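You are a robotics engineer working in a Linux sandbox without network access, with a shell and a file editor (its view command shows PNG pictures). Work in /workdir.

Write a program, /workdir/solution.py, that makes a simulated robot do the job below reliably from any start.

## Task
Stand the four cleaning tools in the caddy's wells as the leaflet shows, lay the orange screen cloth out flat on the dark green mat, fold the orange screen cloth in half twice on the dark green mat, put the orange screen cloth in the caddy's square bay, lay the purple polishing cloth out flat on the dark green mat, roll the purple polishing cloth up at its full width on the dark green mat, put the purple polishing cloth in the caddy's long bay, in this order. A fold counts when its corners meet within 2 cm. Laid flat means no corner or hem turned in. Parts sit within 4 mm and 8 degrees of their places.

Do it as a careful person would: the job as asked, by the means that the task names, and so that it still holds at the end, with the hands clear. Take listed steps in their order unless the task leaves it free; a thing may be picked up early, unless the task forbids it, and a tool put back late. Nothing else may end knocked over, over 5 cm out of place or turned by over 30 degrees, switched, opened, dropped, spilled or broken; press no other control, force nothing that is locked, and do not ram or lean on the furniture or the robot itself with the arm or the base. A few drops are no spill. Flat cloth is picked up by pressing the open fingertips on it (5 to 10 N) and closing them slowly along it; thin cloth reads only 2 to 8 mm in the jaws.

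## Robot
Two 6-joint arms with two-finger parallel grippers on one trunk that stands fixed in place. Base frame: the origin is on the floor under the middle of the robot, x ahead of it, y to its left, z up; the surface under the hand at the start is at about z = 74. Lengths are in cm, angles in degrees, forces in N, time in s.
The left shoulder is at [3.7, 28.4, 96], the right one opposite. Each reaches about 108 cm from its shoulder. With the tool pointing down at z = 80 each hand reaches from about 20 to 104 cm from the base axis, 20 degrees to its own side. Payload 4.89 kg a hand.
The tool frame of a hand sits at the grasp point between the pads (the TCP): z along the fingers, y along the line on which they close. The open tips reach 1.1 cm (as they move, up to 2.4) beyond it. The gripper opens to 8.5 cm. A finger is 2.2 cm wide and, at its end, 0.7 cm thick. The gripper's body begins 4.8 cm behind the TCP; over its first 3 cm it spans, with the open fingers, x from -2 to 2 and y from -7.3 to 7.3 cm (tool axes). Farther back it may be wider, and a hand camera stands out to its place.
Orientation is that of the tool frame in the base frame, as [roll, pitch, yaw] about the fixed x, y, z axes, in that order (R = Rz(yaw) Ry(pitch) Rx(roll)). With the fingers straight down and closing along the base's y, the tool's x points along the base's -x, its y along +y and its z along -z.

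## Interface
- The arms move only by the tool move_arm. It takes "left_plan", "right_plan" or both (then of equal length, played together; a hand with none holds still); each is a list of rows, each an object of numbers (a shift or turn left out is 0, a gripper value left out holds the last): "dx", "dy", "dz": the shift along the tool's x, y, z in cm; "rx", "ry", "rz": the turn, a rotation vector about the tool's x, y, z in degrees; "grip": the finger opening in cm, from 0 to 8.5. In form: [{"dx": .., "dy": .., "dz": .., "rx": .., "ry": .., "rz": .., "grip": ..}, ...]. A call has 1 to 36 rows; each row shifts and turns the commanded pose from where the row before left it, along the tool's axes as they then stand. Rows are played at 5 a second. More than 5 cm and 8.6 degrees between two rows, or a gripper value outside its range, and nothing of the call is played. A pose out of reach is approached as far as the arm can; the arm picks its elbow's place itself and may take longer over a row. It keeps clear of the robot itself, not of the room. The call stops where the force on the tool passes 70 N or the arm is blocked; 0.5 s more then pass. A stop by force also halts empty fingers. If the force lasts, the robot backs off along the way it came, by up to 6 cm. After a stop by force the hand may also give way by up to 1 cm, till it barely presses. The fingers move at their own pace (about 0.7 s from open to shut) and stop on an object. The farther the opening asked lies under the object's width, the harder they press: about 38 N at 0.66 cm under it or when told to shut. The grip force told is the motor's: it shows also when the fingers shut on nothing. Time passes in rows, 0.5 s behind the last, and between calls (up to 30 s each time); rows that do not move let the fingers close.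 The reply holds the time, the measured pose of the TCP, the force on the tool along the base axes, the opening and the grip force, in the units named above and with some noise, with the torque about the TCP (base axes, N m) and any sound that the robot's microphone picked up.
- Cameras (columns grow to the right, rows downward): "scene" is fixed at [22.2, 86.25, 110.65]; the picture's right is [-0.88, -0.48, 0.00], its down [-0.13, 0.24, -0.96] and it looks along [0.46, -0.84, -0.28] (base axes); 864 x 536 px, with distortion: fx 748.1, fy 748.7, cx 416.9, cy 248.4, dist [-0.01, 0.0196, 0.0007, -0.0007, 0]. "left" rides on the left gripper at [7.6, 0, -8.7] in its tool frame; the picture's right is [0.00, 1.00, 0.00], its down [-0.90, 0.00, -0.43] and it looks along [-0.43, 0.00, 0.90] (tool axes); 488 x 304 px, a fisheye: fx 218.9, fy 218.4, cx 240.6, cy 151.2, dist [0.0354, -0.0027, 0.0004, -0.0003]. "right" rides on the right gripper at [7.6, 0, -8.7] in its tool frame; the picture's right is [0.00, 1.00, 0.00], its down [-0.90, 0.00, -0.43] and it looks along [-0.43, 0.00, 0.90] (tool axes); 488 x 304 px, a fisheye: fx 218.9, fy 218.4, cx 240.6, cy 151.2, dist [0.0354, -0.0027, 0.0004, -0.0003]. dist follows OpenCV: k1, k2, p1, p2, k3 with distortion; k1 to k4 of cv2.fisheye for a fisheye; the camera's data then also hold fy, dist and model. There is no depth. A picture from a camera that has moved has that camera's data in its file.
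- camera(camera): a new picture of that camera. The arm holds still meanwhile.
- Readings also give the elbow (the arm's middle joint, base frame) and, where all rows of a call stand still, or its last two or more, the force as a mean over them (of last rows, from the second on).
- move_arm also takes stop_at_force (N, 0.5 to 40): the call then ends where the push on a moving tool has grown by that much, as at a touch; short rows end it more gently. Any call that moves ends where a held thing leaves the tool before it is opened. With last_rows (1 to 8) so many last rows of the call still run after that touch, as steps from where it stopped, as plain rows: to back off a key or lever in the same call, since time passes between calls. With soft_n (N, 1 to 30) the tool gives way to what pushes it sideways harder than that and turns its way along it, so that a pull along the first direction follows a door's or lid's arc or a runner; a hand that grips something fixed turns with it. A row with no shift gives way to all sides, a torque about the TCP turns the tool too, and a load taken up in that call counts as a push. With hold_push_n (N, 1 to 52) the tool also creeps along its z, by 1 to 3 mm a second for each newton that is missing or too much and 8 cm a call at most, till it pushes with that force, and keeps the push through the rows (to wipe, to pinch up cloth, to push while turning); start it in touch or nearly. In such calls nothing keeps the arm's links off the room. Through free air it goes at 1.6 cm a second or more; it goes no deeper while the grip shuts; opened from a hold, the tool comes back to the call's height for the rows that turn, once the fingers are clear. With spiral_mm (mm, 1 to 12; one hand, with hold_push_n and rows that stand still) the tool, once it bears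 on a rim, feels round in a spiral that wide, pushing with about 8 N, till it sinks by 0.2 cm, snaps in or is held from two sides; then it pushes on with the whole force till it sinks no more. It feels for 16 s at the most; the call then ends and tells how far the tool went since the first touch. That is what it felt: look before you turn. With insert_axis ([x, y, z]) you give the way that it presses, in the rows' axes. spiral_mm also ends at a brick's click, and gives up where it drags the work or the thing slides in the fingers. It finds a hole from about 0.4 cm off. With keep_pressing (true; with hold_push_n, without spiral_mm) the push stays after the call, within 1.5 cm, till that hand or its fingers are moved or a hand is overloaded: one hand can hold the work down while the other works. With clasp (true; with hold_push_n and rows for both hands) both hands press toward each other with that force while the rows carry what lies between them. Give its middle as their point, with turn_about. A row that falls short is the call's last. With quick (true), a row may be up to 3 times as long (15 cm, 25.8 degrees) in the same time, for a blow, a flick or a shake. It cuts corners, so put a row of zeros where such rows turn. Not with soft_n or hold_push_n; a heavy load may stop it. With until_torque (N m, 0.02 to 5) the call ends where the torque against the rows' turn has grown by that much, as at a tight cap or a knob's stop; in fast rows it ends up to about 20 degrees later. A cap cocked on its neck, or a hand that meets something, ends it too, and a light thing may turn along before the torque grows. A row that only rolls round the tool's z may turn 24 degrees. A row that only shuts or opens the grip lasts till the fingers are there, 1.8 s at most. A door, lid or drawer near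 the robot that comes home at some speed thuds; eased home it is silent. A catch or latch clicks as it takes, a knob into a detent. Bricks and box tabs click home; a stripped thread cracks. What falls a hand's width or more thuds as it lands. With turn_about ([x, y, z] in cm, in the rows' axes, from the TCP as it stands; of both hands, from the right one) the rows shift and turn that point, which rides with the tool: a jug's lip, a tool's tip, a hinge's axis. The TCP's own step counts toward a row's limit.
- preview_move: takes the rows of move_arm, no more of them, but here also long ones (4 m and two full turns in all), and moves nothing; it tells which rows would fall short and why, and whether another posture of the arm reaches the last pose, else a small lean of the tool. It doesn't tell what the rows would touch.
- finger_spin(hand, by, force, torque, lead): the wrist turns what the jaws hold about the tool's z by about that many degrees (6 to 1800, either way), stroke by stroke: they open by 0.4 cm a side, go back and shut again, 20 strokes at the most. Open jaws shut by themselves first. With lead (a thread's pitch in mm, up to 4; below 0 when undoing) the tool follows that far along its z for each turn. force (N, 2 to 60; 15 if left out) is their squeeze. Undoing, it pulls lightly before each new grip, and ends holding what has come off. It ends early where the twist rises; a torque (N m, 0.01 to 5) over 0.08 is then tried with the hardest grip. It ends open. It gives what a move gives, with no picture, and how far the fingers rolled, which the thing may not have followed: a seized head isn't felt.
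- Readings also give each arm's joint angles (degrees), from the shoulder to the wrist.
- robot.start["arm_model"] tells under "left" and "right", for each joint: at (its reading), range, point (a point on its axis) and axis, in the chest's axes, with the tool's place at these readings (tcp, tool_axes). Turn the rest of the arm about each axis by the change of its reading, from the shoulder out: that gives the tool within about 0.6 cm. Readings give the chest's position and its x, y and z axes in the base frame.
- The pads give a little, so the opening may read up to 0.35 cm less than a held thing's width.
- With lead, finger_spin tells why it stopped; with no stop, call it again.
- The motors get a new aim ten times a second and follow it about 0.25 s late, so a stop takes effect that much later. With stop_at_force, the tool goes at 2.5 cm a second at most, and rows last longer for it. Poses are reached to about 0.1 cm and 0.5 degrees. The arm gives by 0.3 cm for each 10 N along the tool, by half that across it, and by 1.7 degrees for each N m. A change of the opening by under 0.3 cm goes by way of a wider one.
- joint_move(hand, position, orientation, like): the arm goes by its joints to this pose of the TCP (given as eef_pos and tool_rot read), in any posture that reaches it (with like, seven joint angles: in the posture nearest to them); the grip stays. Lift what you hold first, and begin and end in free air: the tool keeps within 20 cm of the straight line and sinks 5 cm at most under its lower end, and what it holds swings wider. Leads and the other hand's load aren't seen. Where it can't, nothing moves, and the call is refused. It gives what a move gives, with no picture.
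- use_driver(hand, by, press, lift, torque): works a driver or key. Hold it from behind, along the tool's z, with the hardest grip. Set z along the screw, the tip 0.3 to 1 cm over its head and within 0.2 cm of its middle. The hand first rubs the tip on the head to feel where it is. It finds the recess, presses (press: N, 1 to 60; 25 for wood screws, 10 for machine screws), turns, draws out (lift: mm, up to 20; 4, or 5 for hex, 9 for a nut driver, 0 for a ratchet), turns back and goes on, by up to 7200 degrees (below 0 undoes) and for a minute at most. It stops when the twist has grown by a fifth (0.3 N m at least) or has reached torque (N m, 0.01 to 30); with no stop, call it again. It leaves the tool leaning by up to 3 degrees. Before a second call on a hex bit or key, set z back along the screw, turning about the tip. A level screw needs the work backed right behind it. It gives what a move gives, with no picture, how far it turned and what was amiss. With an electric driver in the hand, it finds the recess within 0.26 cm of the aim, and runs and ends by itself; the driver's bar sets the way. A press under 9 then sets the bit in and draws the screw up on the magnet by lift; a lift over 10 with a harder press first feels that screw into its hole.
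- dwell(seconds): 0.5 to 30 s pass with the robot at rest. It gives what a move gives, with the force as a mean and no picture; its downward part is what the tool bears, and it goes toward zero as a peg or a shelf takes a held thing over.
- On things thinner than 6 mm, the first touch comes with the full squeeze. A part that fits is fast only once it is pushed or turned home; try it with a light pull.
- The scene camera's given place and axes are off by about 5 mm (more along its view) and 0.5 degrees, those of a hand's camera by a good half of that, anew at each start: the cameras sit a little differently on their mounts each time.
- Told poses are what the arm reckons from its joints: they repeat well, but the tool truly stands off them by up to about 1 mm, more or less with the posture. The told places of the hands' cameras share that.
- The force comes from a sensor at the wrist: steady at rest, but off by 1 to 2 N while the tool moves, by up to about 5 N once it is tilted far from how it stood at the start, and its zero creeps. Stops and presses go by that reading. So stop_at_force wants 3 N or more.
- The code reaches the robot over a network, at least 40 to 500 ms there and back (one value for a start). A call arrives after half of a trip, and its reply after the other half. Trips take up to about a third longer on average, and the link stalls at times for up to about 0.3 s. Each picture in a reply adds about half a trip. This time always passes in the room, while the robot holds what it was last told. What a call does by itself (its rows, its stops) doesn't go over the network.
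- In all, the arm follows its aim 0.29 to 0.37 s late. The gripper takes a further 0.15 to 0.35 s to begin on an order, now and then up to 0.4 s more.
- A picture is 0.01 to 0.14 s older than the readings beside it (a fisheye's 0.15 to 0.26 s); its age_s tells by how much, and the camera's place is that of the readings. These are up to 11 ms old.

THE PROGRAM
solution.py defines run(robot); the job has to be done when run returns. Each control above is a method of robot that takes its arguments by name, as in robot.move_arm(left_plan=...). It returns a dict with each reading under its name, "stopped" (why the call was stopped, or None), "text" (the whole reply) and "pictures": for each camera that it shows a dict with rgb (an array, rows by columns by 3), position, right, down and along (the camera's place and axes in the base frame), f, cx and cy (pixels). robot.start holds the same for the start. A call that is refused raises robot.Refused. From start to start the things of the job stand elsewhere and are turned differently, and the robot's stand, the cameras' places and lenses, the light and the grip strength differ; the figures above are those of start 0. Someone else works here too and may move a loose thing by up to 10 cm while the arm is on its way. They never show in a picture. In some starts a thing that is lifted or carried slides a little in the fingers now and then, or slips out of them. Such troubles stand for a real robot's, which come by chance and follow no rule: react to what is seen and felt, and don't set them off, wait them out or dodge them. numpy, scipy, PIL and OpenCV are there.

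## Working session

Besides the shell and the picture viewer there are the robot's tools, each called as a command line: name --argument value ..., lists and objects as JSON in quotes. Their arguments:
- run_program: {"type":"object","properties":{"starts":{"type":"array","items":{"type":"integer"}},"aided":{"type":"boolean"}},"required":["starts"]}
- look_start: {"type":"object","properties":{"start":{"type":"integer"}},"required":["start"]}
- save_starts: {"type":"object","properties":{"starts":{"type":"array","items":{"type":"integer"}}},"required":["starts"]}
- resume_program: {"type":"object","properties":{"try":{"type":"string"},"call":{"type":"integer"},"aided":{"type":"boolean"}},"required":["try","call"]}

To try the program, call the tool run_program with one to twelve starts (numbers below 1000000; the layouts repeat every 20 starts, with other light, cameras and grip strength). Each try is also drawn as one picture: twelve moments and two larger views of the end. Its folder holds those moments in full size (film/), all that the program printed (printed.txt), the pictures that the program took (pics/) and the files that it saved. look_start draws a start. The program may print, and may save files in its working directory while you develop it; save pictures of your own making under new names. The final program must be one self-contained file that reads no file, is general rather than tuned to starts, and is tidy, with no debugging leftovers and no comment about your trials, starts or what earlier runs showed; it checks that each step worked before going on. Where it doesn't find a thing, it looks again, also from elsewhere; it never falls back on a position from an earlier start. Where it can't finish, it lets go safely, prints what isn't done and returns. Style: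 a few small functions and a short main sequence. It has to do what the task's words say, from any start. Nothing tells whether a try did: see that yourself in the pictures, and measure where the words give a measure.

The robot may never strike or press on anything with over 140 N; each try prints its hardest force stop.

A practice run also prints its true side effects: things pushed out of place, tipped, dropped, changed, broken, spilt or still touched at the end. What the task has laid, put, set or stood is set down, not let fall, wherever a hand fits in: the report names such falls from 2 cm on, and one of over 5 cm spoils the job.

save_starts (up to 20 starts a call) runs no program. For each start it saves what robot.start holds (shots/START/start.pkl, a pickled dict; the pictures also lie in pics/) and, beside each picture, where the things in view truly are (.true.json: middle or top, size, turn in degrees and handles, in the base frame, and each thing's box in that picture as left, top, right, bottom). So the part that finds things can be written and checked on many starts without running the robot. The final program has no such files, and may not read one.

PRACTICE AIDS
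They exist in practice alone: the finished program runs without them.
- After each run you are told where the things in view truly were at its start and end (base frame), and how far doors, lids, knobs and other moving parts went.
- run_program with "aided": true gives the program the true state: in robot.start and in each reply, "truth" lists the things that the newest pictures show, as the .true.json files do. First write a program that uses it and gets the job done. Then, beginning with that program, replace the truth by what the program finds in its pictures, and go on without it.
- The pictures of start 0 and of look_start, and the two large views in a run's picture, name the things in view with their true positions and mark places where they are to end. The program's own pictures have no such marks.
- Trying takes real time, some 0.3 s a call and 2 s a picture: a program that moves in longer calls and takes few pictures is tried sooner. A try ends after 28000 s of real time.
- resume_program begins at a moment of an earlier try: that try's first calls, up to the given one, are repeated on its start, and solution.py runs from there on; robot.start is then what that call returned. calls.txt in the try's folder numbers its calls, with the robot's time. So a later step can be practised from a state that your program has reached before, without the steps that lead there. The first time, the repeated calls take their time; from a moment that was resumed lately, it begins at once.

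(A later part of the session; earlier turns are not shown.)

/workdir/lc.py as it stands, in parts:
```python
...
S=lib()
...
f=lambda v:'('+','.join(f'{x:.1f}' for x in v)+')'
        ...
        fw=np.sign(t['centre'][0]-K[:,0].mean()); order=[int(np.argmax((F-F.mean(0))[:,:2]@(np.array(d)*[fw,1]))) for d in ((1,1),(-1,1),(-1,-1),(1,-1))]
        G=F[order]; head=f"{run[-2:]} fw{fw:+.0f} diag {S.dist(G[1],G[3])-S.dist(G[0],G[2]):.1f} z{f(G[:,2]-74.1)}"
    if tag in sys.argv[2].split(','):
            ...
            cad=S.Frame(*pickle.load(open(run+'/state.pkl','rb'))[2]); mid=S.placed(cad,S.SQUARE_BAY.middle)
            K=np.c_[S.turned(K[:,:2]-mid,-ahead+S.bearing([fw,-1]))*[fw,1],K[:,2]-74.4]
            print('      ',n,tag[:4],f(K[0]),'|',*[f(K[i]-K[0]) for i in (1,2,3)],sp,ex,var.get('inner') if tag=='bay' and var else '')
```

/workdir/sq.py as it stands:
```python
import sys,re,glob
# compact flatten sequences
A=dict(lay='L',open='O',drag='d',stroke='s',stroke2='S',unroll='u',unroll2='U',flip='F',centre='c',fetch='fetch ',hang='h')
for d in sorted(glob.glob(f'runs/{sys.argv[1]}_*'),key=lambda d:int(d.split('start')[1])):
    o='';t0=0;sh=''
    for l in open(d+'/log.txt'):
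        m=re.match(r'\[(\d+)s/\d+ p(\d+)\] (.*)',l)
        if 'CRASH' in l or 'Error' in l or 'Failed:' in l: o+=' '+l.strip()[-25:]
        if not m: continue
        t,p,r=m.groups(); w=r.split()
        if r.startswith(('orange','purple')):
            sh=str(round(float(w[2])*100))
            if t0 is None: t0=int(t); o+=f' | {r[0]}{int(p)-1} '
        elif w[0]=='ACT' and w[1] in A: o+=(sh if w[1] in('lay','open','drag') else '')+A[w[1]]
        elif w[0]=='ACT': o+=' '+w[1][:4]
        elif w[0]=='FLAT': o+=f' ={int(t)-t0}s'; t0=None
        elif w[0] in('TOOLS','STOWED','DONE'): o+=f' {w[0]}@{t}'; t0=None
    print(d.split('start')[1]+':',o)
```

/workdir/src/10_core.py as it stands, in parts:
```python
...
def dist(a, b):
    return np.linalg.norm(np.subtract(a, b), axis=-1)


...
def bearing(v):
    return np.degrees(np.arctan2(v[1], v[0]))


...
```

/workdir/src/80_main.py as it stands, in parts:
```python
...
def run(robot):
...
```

run_program --starts '[60,64,68,61,77,65,62,66,70,63,67,79]' --aided true

```text
start 60: the program ran to its end; ended at 1291 s after 511 calls; force stops 0; side effects: none; picture: runs/060_start60/film.png
truly, at the start (base frame, cm): cleaning caddy middle [68.2, -45.0, 75.7], turned 48.0 degrees; swab tube middle [59.6, -15.4, 78.2], turned -163.0 degrees; screen cleaner bottle middle [75.0, 1.6, 80.2], turned -169.0 degrees; keyboard brush middle [66.7, -21.4, 80.0], turned -119.0 degrees; air blower middle [75.6, -7.4, 80.3], turned 142.0 degrees; orange screen cloth middle [55.5, 38.3, 75.9], its own corners [[58.2, 39.1, 74.1], [61.3, 30.7, 74.1], [55.3, 28.0, 77.8], [46.9, 48.0, 74.2]], 31% lying open; dark green mat top [64.8, 2.0, 74.0], turned -90.0 degrees; caddy's square bay top [70.1, -52.5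, 74.4], turned 48.0 degrees; purple polishing cloth middle [86.5, 33.8, 75.8], its own corners [[82.1, 31.4, 74.1], [86.7, 22.9, 74.1], [93.9, 29.3, 74.3], [84.5, 34.3, 78.7]], 28% lying open; caddy's long bay top [74.0, -38.6, 74.4], turned 48.0 degrees
truly, at the end (base frame, cm): cleaning caddy middle [67.9, -45.1, 75.7], turned 47.0 degrees; swab tube middle [59.7, -46.0, 78.6], turned -163.0 degrees; screen cleaner bottle middle [52.0, -44.1, 80.6], turned -168.0 degrees; keyboard brush middle [65.2, -39.9, 80.4], turned -118.0 degrees; air blower middle [57.8, -38.6, 80.7], turned 131.0 degrees; orange screen cloth middle [59.0, 1.1, 74.3], its own corners [[72.9, -11.0, 74.3], [68.9, 8.8, 74.5], [46.8, 5.4, 74.5], [46.8, -10.6, 74.1]], 79% lying open; dark green mat top [64.8, 2.0, 74.0], turned -90.0 degrees; caddy's square bay top [69.8, -52.5, 74.4], turned 47.0 degrees; purple polishing cloth middle [86.5, 33.8, 75.8], its own corners [[82.1, 31.4, 74.1], [86.7, 22.9, 74.1], [93.9, 29.3, 74.3], [84.5, 34.3, 78.7]], 28% lying open; caddy's long bay top [73.8, -38.7, 74.4], turned 47.0 degrees; leaflet middle [100.1, -10.9, 87.3], turned -90.0 degrees
Stopped, because the orange screen cloth would not lie flat. Not done: folding and stowing the orange cloth; rolling and stowing the purple cloth.

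start 64: the program ran to its end; ended at 1279 s after 543 calls; force stops 0; side effects: none; picture: runs/060_start64/film.png
truly, at the start (base frame, cm): cleaning caddy middle [78.3, -47.0, 75.7], turned 3.0 degrees; swab tube middle [59.9, -19.0, 78.2], turned -124.0 degrees; screen cleaner bottle middle [65.7, -10.1, 80.2], turned -139.0 degrees; keyboard brush middle [60.9, -28.4, 80.0], turned -51.0 degrees; air blower middle [78.0, -5.3, 80.3], turned -49.0 degrees; orange screen cloth middle [64.0, 30.2, 76.1], its own corners [[66.3, 29.8, 74.1], [65.4, 21.4, 74.1], [64.4, 19.7, 74.1], [57.3, 38.8, 74.1]], 26% lying open; dark green mat top [69.8, -3.0, 74.0], turned -90.0 degrees; caddy's square bay top [74.5, -53.6, 74.4], turned 3.0 degrees; purple polishing cloth middle [85.0, 31.0, 75.8], its own corners [[81.0, 29.3, 74.1], [84.3, 19.6, 74.1], [89.9, 25.6, 76.0], [88.1, 40.0, 74.1]], 29% lying open; caddy's long bay top [87.1, -46.5, 74.4], turned 3.0 degrees
truly, at the end (base frame, cm): cleaning caddy middle [78.3, -47.0, 75.7], turned 3.0 degrees; swab tube middle [71.8, -41.9, 78.6], turned -124.0 degrees; screen cleaner bottle middle [67.6, -35.1, 80.6], turned -138.0 degrees; keyboard brush middle [80.0, -41.6, 80.4], turned -52.0 degrees; air blower middle [75.6, -35.3, 80.7], turned -50.0 degrees; orange screen cloth middle [59.9, 3.5, 74.7], its own corners [[72.4, 3.4, 74.1], [65.9, 16.9, 74.2], [62.1, -7.1, 74.2], [54.0, -11.2, 74.1]], 49% lying open; dark green mat top [69.8, -3.0, 74.0], turned -90.0 degrees; purple polishing cloth middle [85.0, 31.0, 75.8], its own corners [[81.0, 29.3, 74.1], [84.3, 19.6, 74.1], [89.9, 25.6, 76.0], [88.1, 40.0, 74.1]], 29% lying open; caddy's long bay top [87.1, -46.5, 74.4], turned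 3.0 degrees
Stopped, because the orange screen cloth would not lie flat. Not done: folding and stowing the orange cloth; rolling and stowing the purple cloth.

start 68: the program ran to its end; ended at 1279 s after 579 calls; force stops 0; side effects: none; picture: runs/060_start68/film.png
truly, at the start (base frame, cm): cleaning caddy middle [62.7, -36.7, 75.7], turned -172.0 degrees; swab tube middle [76.2, -16.3, 78.2], turned -56.0 degrees; screen cleaner bottle middle [64.4, 6.5, 80.2], turned 0.0 degrees; keyboard brush middle [62.3, -14.1, 80.0], turned -79.0 degrees; air blower middle [47.6, -10.6, 80.3], turned -88.0 degrees; orange screen cloth middle [55.4, 34.0, 76.3], its own corners [[57.3, 34.7, 74.1], [61.0, 27.7, 74.1], [52.3, 24.3, 74.1], [53.4, 41.4, 74.1]], 22% lying open; dark green mat top [59.8, 7.0, 74.0], turned -90.0 degrees; caddy's square bay top [66.0, -29.8, 74.4], turned -172.0 degrees; purple polishing cloth middle [78.5, 41.3, 75.8], its own corners [[74.4, 37.8, 74.1], [80.7, 29.9, 74.3], [85.7, 36.6, 74.3], [78.2, 52.3, 74.1]], 31% lying open; caddy's long bay top [54.0, -37.9, 74.4], turned -172.0 degrees; leaflet middle [93.1, -23.1, 87.3], turned -81.0 degrees
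truly, at the end (base frame, cm): cleaning caddy middle [62.7, -36.7, 75.7], turned -172.0 degrees; swab tube middle [69.6, -41.2, 78.6], turned -56.0 degrees; screen cleaner bottle middle [74.4, -47.6, 80.6], turned -5.0 degrees; keyboard brush middle [61.4, -42.4, 80.4], turned -79.0 degrees; air blower middle [66.4, -48.1, 80.7], turned -88.0 degrees; orange screen cloth middle [58.9, 16.0, 74.7], its own corners [[63.7, 24.2, 74.1], [63.9, 21.5, 74.8], [63.3, 23.0, 74.9], [64.3, 19.5, 74.1]], 29% lying open; dark green mat top [59.8, 7.0, 74.0], turned -90.0 degrees; caddy's square bay top [66.0, -29.8, 74.4], turned -172.0 degrees; purple polishing cloth middle [78.5, 41.3, 75.8], its own corners [[74.4, 37.8, 74.1], [80.7, 29.9, 74.3], [85.7, 36.6, 74.3], [78.2, 52.3, 74.1]], 31% lying open; caddy's long bay top [54.0, -37.9, 74.4], turned -172.0 degrees
Stopped, because the orange screen cloth would not lie flat. Not done: folding and stowing the orange cloth; rolling and stowing the purple cloth.

start 61: the program ran to its end; ended at 1264 s after 541 calls; force stops 0; side effects: none; picture: runs/060_start61/film.png
truly, at the start (base frame, cm): cleaning caddy middle [79.8, -43.9, 75.7], turned 26.0 degrees; swab tube middle [76.2, -18.6, 78.2], turned 27.0 degrees; screen cleaner bottle middle [69.8, -4.2, 80.2], turned -138.0 degrees; keyboard brush middle [65.6, -19.6, 80.0], turned -68.0 degrees; air blower middle [81.3, -11.4, 80.3], turned 174.0 degrees; orange screen cloth middle [68.9, 36.1, 76.7], its own corners [[69.9, 37.4, 74.1], [72.6, 29.4, 74.1], [74.0, 28.1, 74.1], [63.6, 41.3, 76.3]], 15% lying open; dark green mat top [74.8, 2.0, 74.0], turned -90.0 degrees; caddy's square bay top [78.9, -51.5, 74.4], turned 26.0 degrees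; purple polishing cloth middle [89.1, 42.1, 75.8], its own corners [[83.8, 39.5, 74.1], [88.1, 31.8, 76.5], [95.6, 36.1, 74.2], [89.3, 51.7, 74.1]], 31% lying open; caddy's long bay top [87.6, -40.1, 74.4], turned 26.0 degrees
truly, at the end (base frame, cm): cleaning caddy middle [79.8, -43.8, 75.7], turned 26.0 degrees; swab tube middle [71.7, -41.6, 78.6], turned 27.0 degrees; screen cleaner bottle middle [65.3, -37.0, 80.6], turned -137.0 degrees; keyboard brush middle [79.1, -38.1, 80.4], turned -68.0 degrees; air blower middle [72.8, -34.1, 80.7], turned -164.0 degrees; orange screen cloth middle [75.9, 0.6, 74.2], its own corners [[63.4, 14.3, 74.5], [89.9, 13.2, 74.5], [88.2, -13.2, 74.7], [62.7, -11.1, 75.1]], 97% lying open; dark green mat top [74.8, 2.0, 74.0], turned -90.0 degrees; caddy's square bay top [78.8, -51.4, 74.4], turned 26.0 degrees; purple polishing cloth middle [89.1, 42.1, 75.8], its own corners [[83.8, 39.5, 74.1], [88.1, 31.8, 76.5], [95.6, 36.1, 74.2], [89.3, 51.7, 74.1]], 31% lying open; caddy's long bay top [87.6, -40.0, 74.4], turned 26.0 degrees; leaflet middle [110.9, -22.4, 87.3], turned -91.0 degrees
Stopped, because the orange screen cloth would not lie flat. Not done: folding and stowing the orange cloth; rolling and stowing the purple cloth.

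start 77: the program ran to its end; ended at 1381 s after 613 calls; force stops 0; side effects: none; picture: runs/060_start77/film.png
truly, at the start (base frame, cm): cleaning caddy middle [67.2, -53.9, 75.7], turned 70.0 degrees; swab tube middle [58.7, -22.0, 78.2], turned 135.0 degrees; screen cleaner bottle middle [68.3, -31.5, 80.2], turned 11.0 degrees; keyboard brush middle [54.5, -30.5, 80.0], turned -77.0 degrees; air blower middle [66.3, -9.0, 80.3], turned 154.0 degrees; orange screen cloth middle [58.8, 24.4, 76.2], its own corners [[59.9, 26.1, 74.1], [63.0, 18.4, 74.1], [65.6, 15.9, 75.1], [47.6, 30.1, 74.2]], 27% lying open; dark green mat top [64.8, -8.0, 74.0], turned -90.0 degrees; caddy's square bay top [71.7, -60.1, 74.4], turned 70.0 degrees; purple polishing cloth middle [84.6, 20.8, 75.5], its own corners [[78.4, 17.8, 74.1], [82.8, 8.8, 74.1], [90.9, 12.2, 74.1], [93.3, 28.5, 74.1]], 39% lying open; caddy's long bay top [70.2, -45.7, 74.4], turned 70.0 degrees; leaflet middle [98.3, -35.9, 87.3], turned -91.0 degrees
truly, at the end (base frame, cm): cleaning caddy middle [67.2, -53.9, 75.7], turned 70.0 degrees; swab tube middle [60.0, -57.8, 78.6], turned 134.0 degrees; screen cleaner bottle middle [52.0, -59.1, 80.6], turned 12.0 degrees; keyboard brush middle [62.7, -50.1, 80.4], turned -77.0 degrees; air blower middle [55.4, -51.8, 80.7], turned 164.0 degrees; orange screen cloth middle [64.6, -1.5, 74.8], its own corners [[67.2, 2.6, 74.5], [65.5, 3.3, 74.4], [69.4, 4.8, 74.3], [71.6, 4.7, 74.1]], 26% lying open; dark green mat top [64.8, -8.0, 74.0], turned -90.0 degrees; caddy's square bay top [71.7, -60.1, 74.4], turned 70.0 degrees; purple polishing cloth middle [84.6, 20.8, 75.5], its own corners [[78.4, 17.8, 74.1], [82.7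, 8.8, 74.1], [90.9, 12.2, 74.1], [93.3, 28.5, 74.1]], 39% lying open; caddy's long bay top [70.2, -45.7, 74.4], turned 70.0 degrees
Stopped, because the orange screen cloth would not lie flat. Not done: folding and stowing the orange cloth; rolling and stowing the purple cloth.

start 65: the program ran to its end; ended at 1271 s after 507 calls; force stops 0; side effects: none; picture: runs/060_start65/film.png
truly, at the start (base frame, cm): cleaning caddy middle [81.5, -47.1, 75.7], turned -174.0 degrees; swab tube middle [74.7, -9.8, 78.2], turned -79.0 degrees; screen cleaner bottle middle [97.3, 1.0, 80.2], turned -20.0 degrees; keyboard brush middle [69.9, -23.9, 80.0], turned -108.0 degrees; air blower middle [88.6, -18.0, 80.3], turned 109.0 degrees; orange screen cloth middle [67.9, 26.1, 76.0], its own corners [[70.0, 27.3, 74.4], [70.0, 18.8, 74.1], [71.7, 15.9, 77.0], [59.0, 32.8, 74.2]], 26% lying open; dark green mat top [74.8, 2.0, 74.0], turned -90.0 degrees; caddy's square bay top [85.0, -40.3, 74.4], turned -174.0 degrees; purple polishing cloth middle [94.8, 34.0, 75.7], its own corners [[88.1, 33.0, 74.1], [90.5, 22.8, 74.1], [98.5, 25.4, 74.9], [96.9, 35.8, 79.7]], 34% lying open; caddy's long bay top [72.8, -48.1, 74.4], turned -174.0 degrees
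truly, at the end (base frame, cm): cleaning caddy middle [81.5, -47.1, 75.7], turned -174.0 degrees; swab tube middle [88.3, -51.8, 78.6], turned -79.0 degrees; screen cleaner bottle middle [92.8, -58.2, 80.6], turned -40.0 degrees; keyboard brush middle [80.1, -52.6, 80.4], turned -108.0 degrees; air blower middle [84.9, -58.6, 80.7], turned 109.0 degrees; orange screen cloth middle [72.0, 0.2, 74.6], its own corners [[60.3, -0.1, 74.7], [75.8, 16.7, 75.6], [60.5, 0.3, 74.4], [75.6, -15.4, 75.6]], 45% lying open; dark green mat top [74.8, 2.0, 74.0], turned -90.0 degrees; caddy's square bay top [85.0, -40.3, 74.4], turned -174.0 degrees; purple polishing cloth middle [94.8, 34.0, 75.7], its own corners [[88.1, 33.0, 74.1], [90.5, 22.8, 74.1], [98.5, 25.4, 74.9], [96.9, 35.8, 79.7]], 34% lying open; caddy's long bay top [72.8, -48.1, 74.4], turned -174.0 degrees; leaflet middle [111.6, -25.8, 87.3], turned -90.0 degrees
Stopped, because the orange screen cloth would not lie flat. Not done: folding and stowing the orange cloth; rolling and stowing the purple cloth.

start 62: the program ran to its end; ended at 1292 s after 531 calls; force stops 0; side effects: none; picture: runs/060_start62/film.png
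truly, at the start (base frame, cm): cleaning caddy middle [73.5, -53.9, 75.7], turned -83.0 degrees; swab tube middle [74.9, -35.2, 78.2], turned 59.0 degrees; screen cleaner bottle middle [56.1, -11.0, 80.2], turned 67.0 degrees; keyboard brush middle [62.3, -25.3, 80.0], turned -96.0 degrees; air blower middle [75.1, -11.6, 80.3], turned 6.0 degrees; orange screen cloth middle [60.1, 30.3, 75.9], its own corners [[62.0, 32.5, 74.1], [66.4, 24.0, 74.1], [60.7, 19.6, 78.1], [50.6, 35.0, 74.1]], 31% lying open; dark green mat top [69.8, -3.0, 74.0], turned -90.0 degrees; caddy's square bay top [66.7, -50.6, 74.4], turned -83.0 degrees; purple polishing cloth middle [82.9, 28.0, 75.7], its own corners [[78.0, 26.1, 74.1], [80.6, 16.6, 74.1], [89.4, 21.3, 75.1], [85.7, 34.3, 74.1]], 32% lying open; caddy's long bay top [74.6, -62.6, 74.4], turned -83.0 degrees
truly, at the end (base frame, cm): cleaning caddy middle [73.5, -53.9, 75.7], turned -83.0 degrees; swab tube middle [78.1, -47.0, 78.6], turned 59.0 degrees; screen cleaner bottle middle [84.5, -42.5, 80.6], turned 67.0 degrees; keyboard brush middle [79.1, -55.2, 80.4], turned -96.0 degrees; air blower middle [85.1, -50.4, 80.7], turned 46.0 degrees; orange screen cloth middle [65.1, -0.9, 74.3], its own corners [[52.9, -14.5, 74.1], [77.5, -11.8, 74.1], [77.8, 12.1, 74.3], [55.0, 9.3, 74.1]], 93% lying open; dark green mat top [69.8, -3.0, 74.0], turned -90.0 degrees; caddy's square bay top [66.7, -50.6, 74.4], turned -83.0 degrees; purple polishing cloth middle [82.9, 28.0, 75.7], its own corners [[78.0, 26.1, 74.1], [80.6, 16.6, 74.1], [89.4, 21.3, 75.1], [85.7, 34.3, 74.1]], 32% lying open; caddy's long bay top [74.6, -62.6, 74.4], turned -83.0 degrees; leaflet middle [106.2, -16.2, 87.3], turned -91.0 degrees
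Stopped, because the orange screen cloth would not lie flat. Not done: folding and stowing the orange cloth; rolling and stowing the purple cloth.

start 66: the program ran to its end; ended at 1287 s after 563 calls; force stops 0; side effects: none; picture: runs/060_start66/film.png
truly, at the start (base frame, cm): cleaning caddy middle [56.6, -46.6, 75.7], turned -126.0 degrees; swab tube middle [46.9, -5.4, 78.2], turned 106.0 degrees; screen cleaner bottle middle [63.6, -13.6, 80.2], turned 27.0 degrees; keyboard brush middle [43.9, -21.8, 80.0], turned -63.0 degrees; air blower middle [64.3, 8.2, 80.3], turned -87.0 degrees; orange screen cloth middle [45.6, 26.4, 76.1], its own corners [[48.1, 26.8, 74.1], [45.8, 18.7, 74.1], [48.2, 16.8, 74.1], [39.9, 35.7, 74.1]], 23% lying open; dark green mat top [54.8, 2.0, 74.0], turned -90.0 degrees; caddy's square bay top [53.9, -39.5, 74.4], turned -126.0 degrees; purple polishing cloth middle [68.0, 31.7, 75.9], its own corners [[63.9, 30.1, 74.1], [67.4, 20.6, 74.3], [73.2, 26.0, 76.0], [68.1, 41.2, 76.5]], 28% lying open; caddy's long bay top [51.5, -53.7, 74.4], turned -126.0 degrees; leaflet middle [90.3, -26.1, 87.3], turned -87.0 degrees
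truly, at the end (base frame, cm): cleaning caddy middle [56.6, -46.6, 75.7], turned -126.0 degrees; swab tube middle [64.8, -44.7, 78.6], turned 106.0 degrees; screen cleaner bottle middle [72.5, -45.7, 80.6], turned 28.0 degrees; keyboard brush middle [59.8, -51.3, 80.4], turned -63.0 degrees; air blower middle [67.4, -51.9, 80.7], turned -97.0 degrees; orange screen cloth middle [59.1, -0.5, 74.3], its own corners [[45.4, 11.8, 74.3], [46.9, -12.9, 74.8], [72.1, -13.4, 74.1], [70.1, 12.4, 74.1]], 92% lying open; dark green mat top [54.8, 2.0, 74.0], turned -90.0 degrees; caddy's square bay top [53.9, -39.5, 74.4], turned -126.0 degrees; purple polishing cloth middle [68.0, 31.7, 75.9], its own corners [[63.9, 30.1, 74.1], [67.4, 20.6, 74.3], [73.2, 26.0, 76.0], [68.1, 41.2, 76.5]], 28% lying open; caddy's long bay top [51.5, -53.7, 74.4], turned -126.0 degrees
Stopped, because the orange screen cloth would not lie flat. Not done: folding and stowing the orange cloth; rolling and stowing the purple cloth.

start 70: the program ran to its end; ended at 1288 s after 517 calls; force stops 0; side effects: none; picture: runs/060_start70/film.png
truly, at the start (base frame, cm): cleaning caddy middle [77.5, -52.0, 75.7], turned 75.0 degrees; swab tube middle [74.0, -17.7, 78.2], turned 89.0 degrees; screen cleaner bottle middle [67.9, -13.0, 80.2], turned -8.0 degrees; keyboard brush middle [73.9, -29.0, 80.0], turned -90.0 degrees; air blower middle [83.9, -13.9, 80.3], turned 35.0 degrees; orange screen cloth middle [63.6, 32.0, 76.2], its own corners [[64.7, 33.2, 74.1], [67.5, 25.5, 74.1], [67.2, 22.1, 77.2], [54.8, 38.3, 74.1]], 24% lying open; dark green mat top [69.8, -3.0, 74.0], turned -90.0 degrees; caddy's square bay top [82.5, -57.7, 74.4], turned 75.0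 degrees; purple polishing cloth middle [84.3, 31.5, 75.6], its own corners [[77.8, 29.9, 74.1], [80.9, 20.4, 76.2], [88.5, 22.2, 74.3], [94.4, 39.7, 74.1]], 36% lying open; caddy's long bay top [79.8, -43.6, 74.4], turned 75.0 degrees; leaflet middle [107.2, -25.0, 87.3], turned -90.0 degrees
truly, at the end (base frame, cm): cleaning caddy middle [77.5, -52.0, 75.7], turned 75.0 degrees; swab tube middle [70.6, -56.5, 78.6], turned 83.0 degrees; screen cleaner bottle middle [62.9, -58.3, 80.6], turned -8.0 degrees; keyboard brush middle [72.7, -48.6, 80.4], turned -90.0 degrees; air blower middle [65.5, -50.8, 80.7], turned 44.0 degrees; orange screen cloth middle [63.2, -2.8, 74.7], its own corners [[55.7, -9.3, 74.1], [53.4, 11.9, 75.3], [56.1, -13.0, 74.2], [78.9, -10.9, 76.4]], 48% lying open; dark green mat top [69.8, -3.0, 74.0], turned -90.0 degrees; caddy's square bay top [82.5, -57.7, 74.4], turned 75.0 degrees; purple polishing cloth middle [84.3, 31.5, 75.6], its own corners [[77.8, 29.9, 74.1], [80.9, 20.4, 76.2], [88.5, 22.2, 74.3], [94.4, 39.7, 74.1]], 36% lying open; caddy's long bay top [79.8, -43.6, 74.4], turned 75.0 degrees
Stopped, because the orange screen cloth would not lie flat. Not done: folding and stowing the orange cloth; rolling and stowing the purple cloth.

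start 63: the program ran to its end; ended at 1381 s after 584 calls; force stops 0; side effects: none; picture: runs/060_start63/film.png
truly, at the start (base frame, cm): cleaning caddy middle [65.0, -50.5, 75.7], turned -11.0 degrees; swab tube middle [56.2, -8.7, 78.2], turned -101.0 degrees; screen cleaner bottle middle [44.2, -15.1, 80.2], turned -5.0 degrees; keyboard brush middle [63.8, -26.7, 80.0], turned -86.0 degrees; air blower middle [60.2, -18.9, 80.3], turned -165.0 degrees; orange screen cloth middle [53.6, 33.9, 76.2], its own corners [[56.2, 34.4, 74.1], [57.6, 26.8, 74.1], [57.4, 25.1, 74.1], [46.6, 41.1, 74.1]], 20% lying open; dark green mat top [59.8, -3.0, 74.0], turned -90.0 degrees; caddy's square bay top [59.7, -56.0, 74.4], turned -11.0 degrees; purple polishing cloth middle [81.8, 25.9, 75.8], its own corners [[75.7, 25.4, 74.1], [76.1, 15.4, 74.1], [85.3, 16.9, 74.1], [88.4, 30.3, 74.5]], 34% lying open; caddy's long bay top [73.6, -52.1, 74.4], turned -11.0 degrees; leaflet middle [93.7, -28.0, 87.3], turned -95.0 degrees
truly, at the end (base frame, cm): cleaning caddy middle [65.0, -50.5, 75.7], turned -11.0 degrees; swab tube middle [59.8, -43.9, 78.6], turned -101.0 degrees; screen cleaner bottle middle [57.4, -36.4, 80.6], turned -15.0 degrees; keyboard brush middle [67.9, -45.6, 80.4], turned -85.0 degrees; air blower middle [65.1, -38.5, 80.7], turned 175.0 degrees; orange screen cloth middle [58.5, 2.8, 74.6], its own corners [[63.5, 9.9, 74.1], [63.3, 9.7, 74.3], [65.2, 9.3, 74.2], [62.3, 10.1, 74.1]], 27% lying open; dark green mat top [59.8, -3.0, 74.0], turned -90.0 degrees; caddy's square bay top [59.7, -56.0, 74.4], turned -11.0 degrees; purple polishing cloth middle [81.8, 25.9, 75.8], its own corners [[75.7, 25.4, 74.1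], [76.1, 15.4, 74.1], [85.3, 16.9, 74.1], [88.4, 30.3, 74.5]], 34% lying open; caddy's long bay top [73.6, -52.1, 74.4], turned -11.0 degrees
Stopped, because the orange screen cloth would not lie flat. Not done: folding and stowing the orange cloth; rolling and stowing the purple cloth.

start 67: the program ran to its end; ended at 1280 s after 558 calls; force stops 0; side effects: none; picture: runs/060_start67/film.png
truly, at the start (base frame, cm): cleaning caddy middle [61.0, -35.4, 75.7], turned -109.0 degrees; swab tube middle [62.9, 6.6, 78.2], turned 144.0 degrees; screen cleaner bottle middle [41.5, -13.8, 80.2], turned -135.0 degrees; keyboard brush middle [55.9, -8.4, 80.0], turned -77.0 degrees; air blower middle [75.5, 14.3, 80.3], turned -41.0 degrees; orange screen cloth middle [50.4, 41.8, 76.0], its own corners [[53.0, 43.0, 74.1], [54.8, 34.8, 74.1], [51.3, 31.0, 77.7], [42.7, 48.5, 74.1]], 30% lying open; dark green mat top [54.8, 12.0, 74.0], turned -90.0 degrees; caddy's square bay top [56.4, -29.3, 74.4], turned -109.0 degrees; purple polishing cloth middle [74.0, 49.7, 75.8], its own corners [[68.7, 49.0, 74.1], [72.3, 38.8, 74.1], [78.4, 43.1, 74.8], [80.6, 57.9, 74.1]], 29% lying open; caddy's long bay top [58.2, -43.7, 74.4], turned -109.0 degrees; leaflet middle [92.2, -10.0, 87.3], turned -90.0 degrees
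truly, at the end (base frame, cm): cleaning caddy middle [61.0, -35.2, 75.7], turned -109.0 degrees; swab tube middle [68.0, -31.1, 78.6], turned 148.0 degrees; screen cleaner bottle middle [76.0, -29.6, 80.6], turned -135.0 degrees; keyboard brush middle [65.5, -38.7, 80.4], turned -77.0 degrees; air blower middle [72.8, -37.1, 80.7], turned -41.0 degrees; orange screen cloth middle [62.8, 9.2, 75.0], its own corners [[61.1, -8.4, 75.1], [57.6, 6.8, 75.4], [61.5, 19.5, 75.3], [56.1, 8.7, 74.8]], 31% lying open; dark green mat top [54.8, 12.0, 74.0], turned -90.0 degrees; caddy's square bay top [56.3, -29.2, 74.4], turned -109.0 degrees; purple polishing cloth middle [74.0, 49.7, 75.8], its own corners [[68.7, 49.0, 74.1], [72.3, 38.8, 74.1], [78.4, 43.1, 74.8], [80.6, 57.9, 74.1]], 29% lying open; caddy's long bay top [58.2, -43.5, 74.4], turned -109.0 degrees; leaflet middle [92.2, -10.0, 87.3], turned -90.0 degrees
Stopped, because the orange screen cloth would not lie flat. Not done: folding and stowing the orange cloth; rolling and stowing the purple cloth.

start 79: the program ran to its end; ended at 1338 s after 568 calls; force stops 0; side effects: none; picture: runs/060_start79/film.png
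truly, at the start (base frame, cm): cleaning caddy middle [57.8, -54.0, 75.7], turned -96.0 degrees; swab tube middle [48.2, -25.7, 78.2], turned 35.0 degrees; screen cleaner bottle middle [58.2, -27.6, 80.2], turned 84.0 degrees; keyboard brush middle [44.9, -32.9, 80.0], turned -93.0 degrees; air blower middle [54.3, -17.7, 80.3], turned -113.0 degrees; orange screen cloth middle [48.7, 27.3, 76.0], its own corners [[51.9, 27.5, 74.1], [54.2, 19.0, 74.1], [50.0, 17.3, 75.0], [39.0, 34.9, 74.1]], 30% lying open; dark green mat top [54.8, -8.0, 74.0], turned -90.0 degrees; caddy's square bay top [51.9, -49.1, 74.4], turned -96.0 degrees; purple polishing cloth middle [71.9, 22.6, 75.7], its own corners [[66.6, 19.9, 74.1], [73.9, 11.3, 74.2], [80.5, 17.0, 74.1], [79.6, 31.5, 74.1]], 34% lying open; caddy's long bay top [56.8, -62.7, 74.4], turned -96.0 degrees
truly, at the end (base frame, cm): cleaning caddy middle [57.8, -54.0, 75.7], turned -96.0 degrees; swab tube middle [63.8, -48.4, 78.6], turned 25.0 degrees; screen cleaner bottle middle [71.2, -45.4, 80.6], turned 83.0 degrees; keyboard brush middle [62.9, -56.6, 80.4], turned -93.0 degrees; air blower middle [69.8, -53.3, 80.7], turned -93.0 degrees; orange screen cloth middle [60.0, -3.1, 74.7], its own corners [[49.5, -3.6, 74.4], [62.9, 12.4, 76.1], [49.8, -3.0, 74.1], [63.4, -20.5, 74.1]], 43% lying open; dark green mat top [54.8, -8.0, 74.0], turned -90.0 degrees; caddy's square bay top [51.9, -49.1, 74.4], turned -96.0 degrees; purple polishing cloth middle [71.9, 22.6, 75.7], its own corners [[66.6, 19.9, 74.1], [73.9, 11.3, 74.2], [80.5, 17.0, 74.1], [79.6, 31.5, 74.1]], 34% lying open; caddy's long bay top [56.8, -62.7, 74.4], turned -96.0 degrees; leaflet middle [86.5, -19.0, 87.3], turned -89.0 degrees
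Stopped, because the orange screen cloth would not lie flat. Not done: folding and stowing the orange cloth; rolling and stowing the purple cloth.
```

```bash
cd /workdir; python3 - <<'E'
s=open('lc.py').read()
s=s.replace("-ahead+S.bearing([fw,-1])","-ahead+S.bearing([-fw,1])").replace('''head=f"{run[-2:]} fw{fw:+.0f} diag {S.dist(G[1],G[3])-S.dist(G[0],G[2]):.1f} z{f(G[:,2]-74.1)}"''','''head=f"{run[-2:]} in{var['inset']} diag {S.dist(G[1],G[3])-S.dist(G[0],G[2]):.1f}"''')
open('lc.py','w').write(s)
E
python3 sq.py 060 | sed 's/ fold//g; s/cloth would.*//'; python3 lc.py 060 folded,bay,FELT | cut -c1-150
```

```text
60:  TOOLS@223 | o35 26Ohh35Ohh45L79L95ds =350s draw | o61 26Oh49L74L89d =196s draw | o79 26Ohhh43L83L  
61:  TOOLS@221 | o39 17Ohh50L75L93ds =225s draw | o59 28Ohh47L69L98d =225s bay | o82 fetch 20Ohh19Ohh49L89d  
62:  TOOLS@249 | o45 31Oh50L53L92ds =207s draw bay | o70 fetch 22Ohhh42L45L48L46Oh27Ohhh45L54L  
63:  TOOLS@193 | o35 20Ohh51L =156s bay | o55 fetch 23Ohhh45L82L94dss =323s draw | o79 27Ohhh53L82L96d =266s draw  
64:  TOOLS@190 | o35 27Oh48L93ds =172s bay | o57 fetch 25Ohh42L69L90dss =272s bay | o83 fetch 23Ohh33Ohh35L  
65:  TOOLS@199 | o35 26Oh47L50L93d =172s draw | o52 25Oh40L89dss =177s bay | o71 fetch 20Ohh35L54L79L73Ohh  
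66:  TOOLS@173 | o35 23Ohhh48L44L46L81L87ds =368s draw | o64 26Oh51L88dssu =219s draw | o86 29Ohhh38L47L51L  
67:  TOOLS@204 | o35 32Oh47L98dss =163s bay | o56 fetch 21Ohhh34Ohh49L72L91dssu =423s bay | o95 fetch 20Ohhh  
68:  TOOLS@178 | o35 22Oh45L66L91dSS93L97d =260s draw | o57 27Oh44L98d =135s bay | o77 fetch 20Ohhh49L93dssu =272s draw  
70:  TOOLS@204 | o35 25Ohh49L =155s bay | o53 fetch 22Ohhh54L89dssusF91dS =408s draw | o81 27Ohhh50L  
77:  TOOLS@168 | o35 28Oh48L89d =147s bay | o54 fetch 21Ohhh31Oh20Ohhh32Ohh58L81L88dssusF89dSsu =764s draw  
79:  TOOLS@181 | o35 32Ohh47L96ds =221s bay | o59 fetch 19Ohhh41L39L36L38Ohh47L45L82L =526s draw | o95 26Ohh  
60 in1.3 diag 1.5 53 L (1.5,1.2,-0.1) R (-0.3,1.7,0.8)
   54 fold (1.3,1.2,-0.1) (2.4,-0.7,0.2) (0.6,-1.2,2.0) 2.5/3.3 [0.32]
   56 FELT (1.2,1.2,0.0) (2.6,-0.8,0.3) (0.7,-0.9,0.6) 2.7/2.7 3.9
   59 FELT (1.9,1.8,-0.2) (3.4,0.0,0.1) (0.8,0.5,0.4) 3.4/3.4 3.36
60 in1.3 diag 2.0 72 L (1.1,1.1,0.0) R (-0.0,2.0,0.2)
   73 fold (0.9,1.2,0.0) (2.1,-2.7,1.6) (0.8,-2.1,3.4) 4.1/4.7 [0.28]
   75 FELT (0.9,1.2,0.0) (2.3,-3.0,0.7) (1.3,-0.9,1.0) 4.4/4.5 3.45
   78 FELT (1.2,3.7,0.0) (2.0,-0.4,0.8) (1.1,2.0,1.4) 4.2/4.3 3.18
61 in2.2 diag 0.1 52 L (-0.3,-0.8,0.6) R (2.4,-1.0,1.2)
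   53 fold (-0.5,-1.2,0.6) (3.4,-0.3,0.4) (-0.1,-2.8,2.6) 4.3/4.8 [0.33]
   55 FELT (-0.6,-1.1,0.4) (2.9,-0.2,0.3) (-0.5,-1.9,1.1) 3.8/3.9 3.54
   58 FELT (-0.2,-0.2,0.4) (3.4,0.7,0.0) (-0.1,0.0,0.6) 3.7/3.7 2.64
61 in2.2 diag 0.5 71 L (-0.2,0.3,0.3) R (-0.4,0.4,0.1)
   72 fold (-0.2,0.3,0.3) (0.3,-0.5,2.0) (0.1,-1.5,1.3) 1.8/2.1 [0.33]
   74 FELT (-0.2,0.3,0.2) (0.2,0.0,1.4) (0.1,-1.3,0.8) 1.6/1.7 1.74
       78 bay (0.3,-3.5,0.4) | (-6.3,9.6,-0.3) (-5.9,9.0,1.9) (-6.5,8.1,1.5) 11.5/11.5 [0.4] 4.6
       80 FELT (0.3,-3.6,0.4) | (-6.3,9.5,-0.3) (-6.2,9.5,1.0) (-6.8,8.4,0.7) 11.4/11.4 3.41 
62 in1.3 diag 2.0 56 L (-0.3,0.6,1.2) R (-0.4,0.7,0.4)
   57 fold (-0.1,0.4,1.1) (0.2,-0.9,2.3) (-0.0,-2.5,2.2) 2.9/3.3 [0.36]
   59 FELT (-0.1,0.7,0.7) (0.2,-0.2,1.1) (-0.0,-2.6,2.0) 3.3/3.5 2.96
   62 FELT (0.2,1.0,0.6) (0.7,1.3,0.7) (0.4,-1.0,1.9) 2.3/2.6 1.74
       66 bay (-4.8,4.3,0.1) | (-0.6,1.1,2.3) (0.3,1.1,1.7) (0.2,-1.2,2.9) 2.5/3.1 [0.44] 5.8
       68 FELT (-5.4,4.6,0.1) | (-1.1,1.8,0.2) (0.4,1.7,0.5) (0.2,-0.4,2.1) 2.5/3.1 4.22 
63 in2.2 diag 0.4 44 L (-0.7,0.0,0.0) R (-0.3,0.0,0.1)
   45 fold (-0.6,0.0,0.1) (-0.4,-0.5,2.2) (-0.2,-1.8,2.3) 1.8/2.9 [0.32]
   47 FELT (-0.7,0.0,0.1) (-0.5,0.0,1.1) (-0.3,-1.1,1.1) 1.2/1.6 1.88
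       51 bay (-4.1,5.1,0.1) | (-1.4,1.0,1.6) (-1.2,0.7,2.6) (-1.6,0.1,2.5) 1.7/3.0 [0.43] 5.8
       53 FELT (-4.9,5.2,0.1) | (-1.2,1.0,0.0) (-0.9,1.1,0.9) (-0.9,0.4,1.0) 1.6/1.7 4.08 
63 in2.2 diag 2.8 72 L (0.3,1.6,0.8) R (-0.2,2.0,0.0)
   73 fold (0.3,1.3,0.8) (1.3,-1.3,1.4) (1.8,-1.4,2.5) 3.1/3.5 [0.94]
   75 FELT (0.3,1.4,0.6) (1.4,-1.3,1.3) (2.1,-1.4,2.2) 3.3/3.7 3.81
   78 FELT (-0.7,1.6,0.0) (-0.0,-0.9,1.3) (-0.2,-2.0,2.1) 3.6/4.2 4.08
63 in2.2 diag 0.6 93 L (2.4,0.7,0.6) R (-0.3,1.1,0.5)
   94 fold (2.6,1.2,0.2) (1.4,0.9,0.7) (2.1,0.8,1.0) 2.9/2.9 [0.36]
   96 FELT (2.7,1.2,0.1) (1.5,0.9,0.3) (2.1,0.8,0.6) 3.0/3.0 3.55
   99 FELT (2.9,0.8,-0.1) (1.7,0.6,-0.1) (1.9,0.4,0.1) 3.0/3.0 3.46
64 in1.3 diag 1.1 46 L (-1.2,1.4,0.4) R (-0.1,0.0,0.5)
   47 fold (-1.1,1.3,0.5) (-1.8,0.4,0.7) (-1.5,-1.4,1.7) 2.7/3.0 [0.32]
   49 FELT (-1.2,1.4,0.1) (-1.9,0.4,0.3) (-1.7,-1.0,0.9) 2.5/2.6 2.38
       53 bay (-5.8,5.8,0.8) | (-0.4,0.9,-0.3) (0.0,0.1,0.3) (-0.1,-1.2,1.7) 2.1/2.9 [0.4] 4.6
       55 FELT (-5.6,5.8,0.5) | (-0.7,1.2,-0.2) (-0.5,0.4,0.2) (-0.4,-0.9,1.4) 2.1/2.7 4.45 
64 in1.3 diag 2.4 72 L (-0.5,1.3,1.3) R (-0.2,1.1,0.7)
   73 fold (-0.5,1.1,1.4) (-0.3,0.8,1.3) (0.5,0.9,2.0) 1.2/2.2 [0.4]
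   75 FELT (-0.7,1.7,0.8) (-0.7,1.2,0.7) (0.3,1.5,0.9) 1.8/2.0 2.28
       79 bay (-4.5,4.3,1.9) | (1.0,2.0,0.7) (-0.3,1.1,1.1) (0.4,1.1,2.1) 2.2/2.4 [0.4] 4.6
       81 FELT (-4.6,6.0,0.9) | (-0.2,1.4,0.3) (-0.9,0.4,0.3) (-0.3,0.8,0.8) 1.4/1.4 4.36 
65 in2.2 diag 1.8 45 L (-0.1,1.7,0.9) R (-0.4,1.0,-0.3)
   46 fold (-0.0,1.1,1.0) (0.2,-1.0,1.5) (0.2,-2.6,3.9) 3.7/4.7 [0.4]
   48 FELT (-0.2,1.1,0.8) (-0.3,-0.8,0.5) (-0.4,-3.6,2.5) 4.7/5.0 3.59
   51 FELT (-0.1,1.2,0.1) (-0.6,-0.2,0.5) (-0.8,-2.3,2.3) 3.6/4.2 3.63
65 in2.2 diag 2.4 62 L (-0.1,1.1,0.4) R (-0.5,1.4,-0.5)
   63 fold (0.0,0.9,0.5) (-0.5,-0.6,1.8) (-0.1,0.1,1.8) 1.6/2.0 [0.53]
   65 FELT (-0.2,0.8,0.2) (-1.0,-0.3,0.9) (-0.6,0.0,0.9) 1.4/1.5 1.79
       69 bay (-0.2,-11.8,-0.1) | (-4.2,18.5,0.3) (-5.7,16.9,1.0) (-6.2,17.4,2.3) 19.0/19.0 [0.35] 4.6
66 in1.3 diag -0.2 57 L (-0.1,-0.2,0.1) R (-0.5,-0.4,0.5)
   58 fold (-0.1,-0.2,0.1) (0.6,-0.4,1.6) (2.2,-4.8,2.7) 5.3/5.9 [0.32]
   60 FELT (-0.1,-0.2,0.1) (0.3,0.0,0.3) (1.9,-4.6,2.3) 5.0/5.5 2.65
   63 FELT (-0.2,-0.2,0.1) (-0.2,-0.2,0.3) (1.3,0.8,0.2) 1.8/1.8 4.26
66 in1.3 diag 0.6 79 L (-0.3,0.3,0.0) R (-3.3,0.4,-0.9)
   80 fold (-0.4,0.3,0.0) (2.4,1.2,0.4) (2.8,-0.3,2.3) 3.3/4.0 [0.32]
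   82 FELT (-0.7,1.2,0.0) (2.4,1.2,0.9) (3.0,-0.3,0.9) 4.0/4.1 3.68
   85 FELT (-0.6,1.3,0.0) (2.1,2.4,0.4) (3.2,2.1,0.4) 3.9/3.9 4.89
67 in2.2 diag 1.3 45 L (0.4,0.8,1.3) R (-0.5,0.7,0.3)
   46 fold (0.2,0.6,1.0) (0.2,0.6,1.3) (1.0,-0.3,2.7) 1.2/2.9 [0.32]
   48 FELT (0.0,0.6,0.8) (0.2,0.7,1.0) (0.8,0.5,1.1) 0.9/1.4 1.88
       52 bay (-5.9,5.0,0.1) | (0.8,1.7,2.2) (0.8,1.3,2.4) (0.8,0.9,3.2) 1.9/3.4 [0.45] 5.8
       54 FELT (-6.0,5.0,0.1) | (0.2,2.4,1.1) (0.6,1.9,0.9) (0.4,1.6,1.4) 2.4/2.6 3.14 
67 in2.2 diag 2.9 84 L (-1.3,1.7,0.1) R (-0.3,0.8,0.0)
   85 fold (-1.3,1.7,0.2) (-1.0,1.1,0.7) (-0.8,1.1,0.8) 2.1/2.1 [0.94]
   87 FELT (-1.4,1.8,0.2) (-1.1,1.1,0.4) (-1.0,1.2,0.5) 2.3/2.3 1.66
       91 bay (-5.4,5.5,0.9) | (-0.5,-0.2,0.0) (-0.3,-0.9,0.3) (-0.4,-0.8,0.7) 1.0/1.1 [0.45] 5.8
       93 FELT (-5.3,5.3,0.6) | (-1.3,0.2,-0.3) (-0.7,-0.4,0.1) (-0.8,-0.2,0.5) 1.3/1.3 3.36 
68 in1.3 diag 1.0 50 L (0.8,0.9,1.3) R (-0.5,1.3,0.3)
   51 fold (0.7,0.9,0.8) (-0.2,0.4,0.1) (-0.2,-0.1,0.3) 1.3/1.4 [0.36]
   53 FELT (-0.0,1.1,0.4) (-1.0,0.3,0.0) (-1.1,-0.3,0.3) 1.8/1.8 3.86
   56 FELT (-0.1,1.4,-0.2) (-1.3,0.9,-0.2) (-1.3,0.8,0.2) 1.6/1.6 2.96
68 in1.3 diag 2.5 66 L (0.3,2.1,-0.6) R (-0.4,1.4,-0.4)
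   67 fold (0.5,1.8,-0.4) (0.7,1.7,0.0) (0.8,1.6,0.1) 1.9/1.9 [0.32]
   69 FELT (1.0,1.6,-0.2) (0.9,1.4,0.1) (1.1,1.3,0.2) 1.9/1.9 2.33
       73 bay (-5.8,3.6,1.9) | (1.5,2.4,-0.1) (1.4,1.6,0.1) (1.2,2.2,0.9) 2.9/2.9 [0.4] 4.6
       75 FELT (-6.7,4.9,0.8) | (2.0,1.5,-0.1) (2.0,0.8,0.1) (1.6,1.9,0.4) 2.5/2.5 5.03 
68 in1.3 diag 2.4 93 L (0.3,4.0,0.2) R (-0.4,2.6,0.1)
   94 fold (0.3,3.9,0.3) (0.8,0.8,1.4) (1.3,2.3,2.8) 3.9/3.9 [0.4]
   96 FELT (0.3,4.0,0.0) (0.5,0.5,0.6) (0.7,2.5,1.3) 4.0/4.0 5.21
   99 FELT (0.6,4.7,0.0) (0.4,2.0,0.7) (1.0,3.5,0.8) 4.7/4.7 4.63
70 in1.3 diag 1.2 44 L (-0.4,0.7,0.4) R (-0.4,0.8,0.2)
   45 fold (-0.3,0.6,0.6) (-0.3,0.0,1.3) (-0.1,-0.5,1.8) 1.1/1.9 [0.45]
   47 FELT (-0.3,0.6,0.5) (-0.4,0.0,0.9) (-0.3,-0.3,1.1) 0.9/1.2 1.79
       51 bay (4.6,-5.8,0.7) | (-9.8,12.0,-0.6) (-10.4,11.1,1.6) (-10.7,10.7,2.0) 15.5/15.5 [0.4] 5.8
70 in1.3 diag -2.1 74 L (-0.1,-0.8,0.5) R (-0.9,-1.3,0.2)
   75 fold (-0.1,-1.1,0.7) (1.1,1.2,1.1) (0.9,-2.1,2.1) 3.3/3.5 [0.45]
   77 FELT (-0.2,-1.0,0.6) (1.0,1.4,0.5) (0.8,-1.9,1.7) 3.3/3.5 3.99
   80 FELT (-0.3,-0.6,0.5) (0.8,1.9,0.2) (0.7,-0.9,1.6) 2.8/3.1 3.68
77 in2.2 diag 0.6 43 L (-0.4,0.4,0.3) R (-0.3,0.0,0.2)
   44 fold (-0.4,0.4,0.3) (-0.2,0.3,0.5) (-0.1,-1.3,1.2) 1.7/1.9 [0.4]
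   46 FELT (-0.3,0.2,0.3) (0.1,0.2,0.4) (0.3,-0.9,0.5) 1.3/1.3 2.11
       50 bay (-4.3,4.9,1.8) | (-0.1,0.1,0.6) (-0.5,0.5,0.7) (-0.4,-0.4,1.0) 0.9/1.1 [0.4] 4.6
       52 FELT (-5.4,5.6,0.4) | (0.4,0.5,0.2) (0.1,0.7,0.3) (0.2,-0.4,0.7) 1.1/1.2 3.09 
77 in2.2 diag 2.0 96 L (2.6,1.7,0.7) R (-0.1,1.8,0.2)
   97 fold (2.5,1.7,0.8) (5.3,-1.5,0.3) (3.9,-2.4,0.3) 5.5/5.5 [0.28]
   99 FELT (2.8,1.8,0.3) (5.8,-1.3,0.4) (4.3,-2.4,0.3) 5.9/6.0 4.62
   102 FELT (2.2,0.1,0.2) (6.1,-1.4,0.3) (4.4,-2.1,0.4) 6.3/6.3 4.13
79 in2.2 diag -0.8 48 L (-0.1,-0.2,0.1) R (-0.2,0.1,1.1)
   49 fold (-0.2,-0.2,0.1) (0.1,0.0,0.6) (0.8,-2.1,2.4) 2.2/3.3 [0.31]
   51 FELT (-0.2,-0.1,0.2) (0.0,-0.1,0.5) (0.5,-1.6,1.5) 1.7/2.2 2.15
       55 bay (-5.9,6.4,0.1) | (0.1,-0.2,0.6) (0.7,-0.1,1.5) (-0.2,-1.8,2.8) 1.9/3.4 [0.44] 5.8
       57 FELT (-6.5,6.9,0.1) | (0.0,0.0,0.2) (0.8,-0.1,0.6) (0.2,-1.6,1.6) 1.6/2.3 2.69 
79 in2.2 diag 0.8 87 L (-0.3,0.0,0.6) R (-0.4,1.1,0.7)
   88 fold (-0.3,0.0,0.6) (3.0,-0.8,0.5) (2.0,-6.1,3.4) 6.5/7.3 [0.85]
   90 FELT (-0.4,0.1,0.5) (2.0,-0.2,0.5) (1.3,-6.0,2.6) 6.3/6.7 3.41
   93 FELT (-0.7,0.5,0.0) (0.8,1.2,0.2) (0.5,-3.8,2.2) 5.0/5.4 2.87
```

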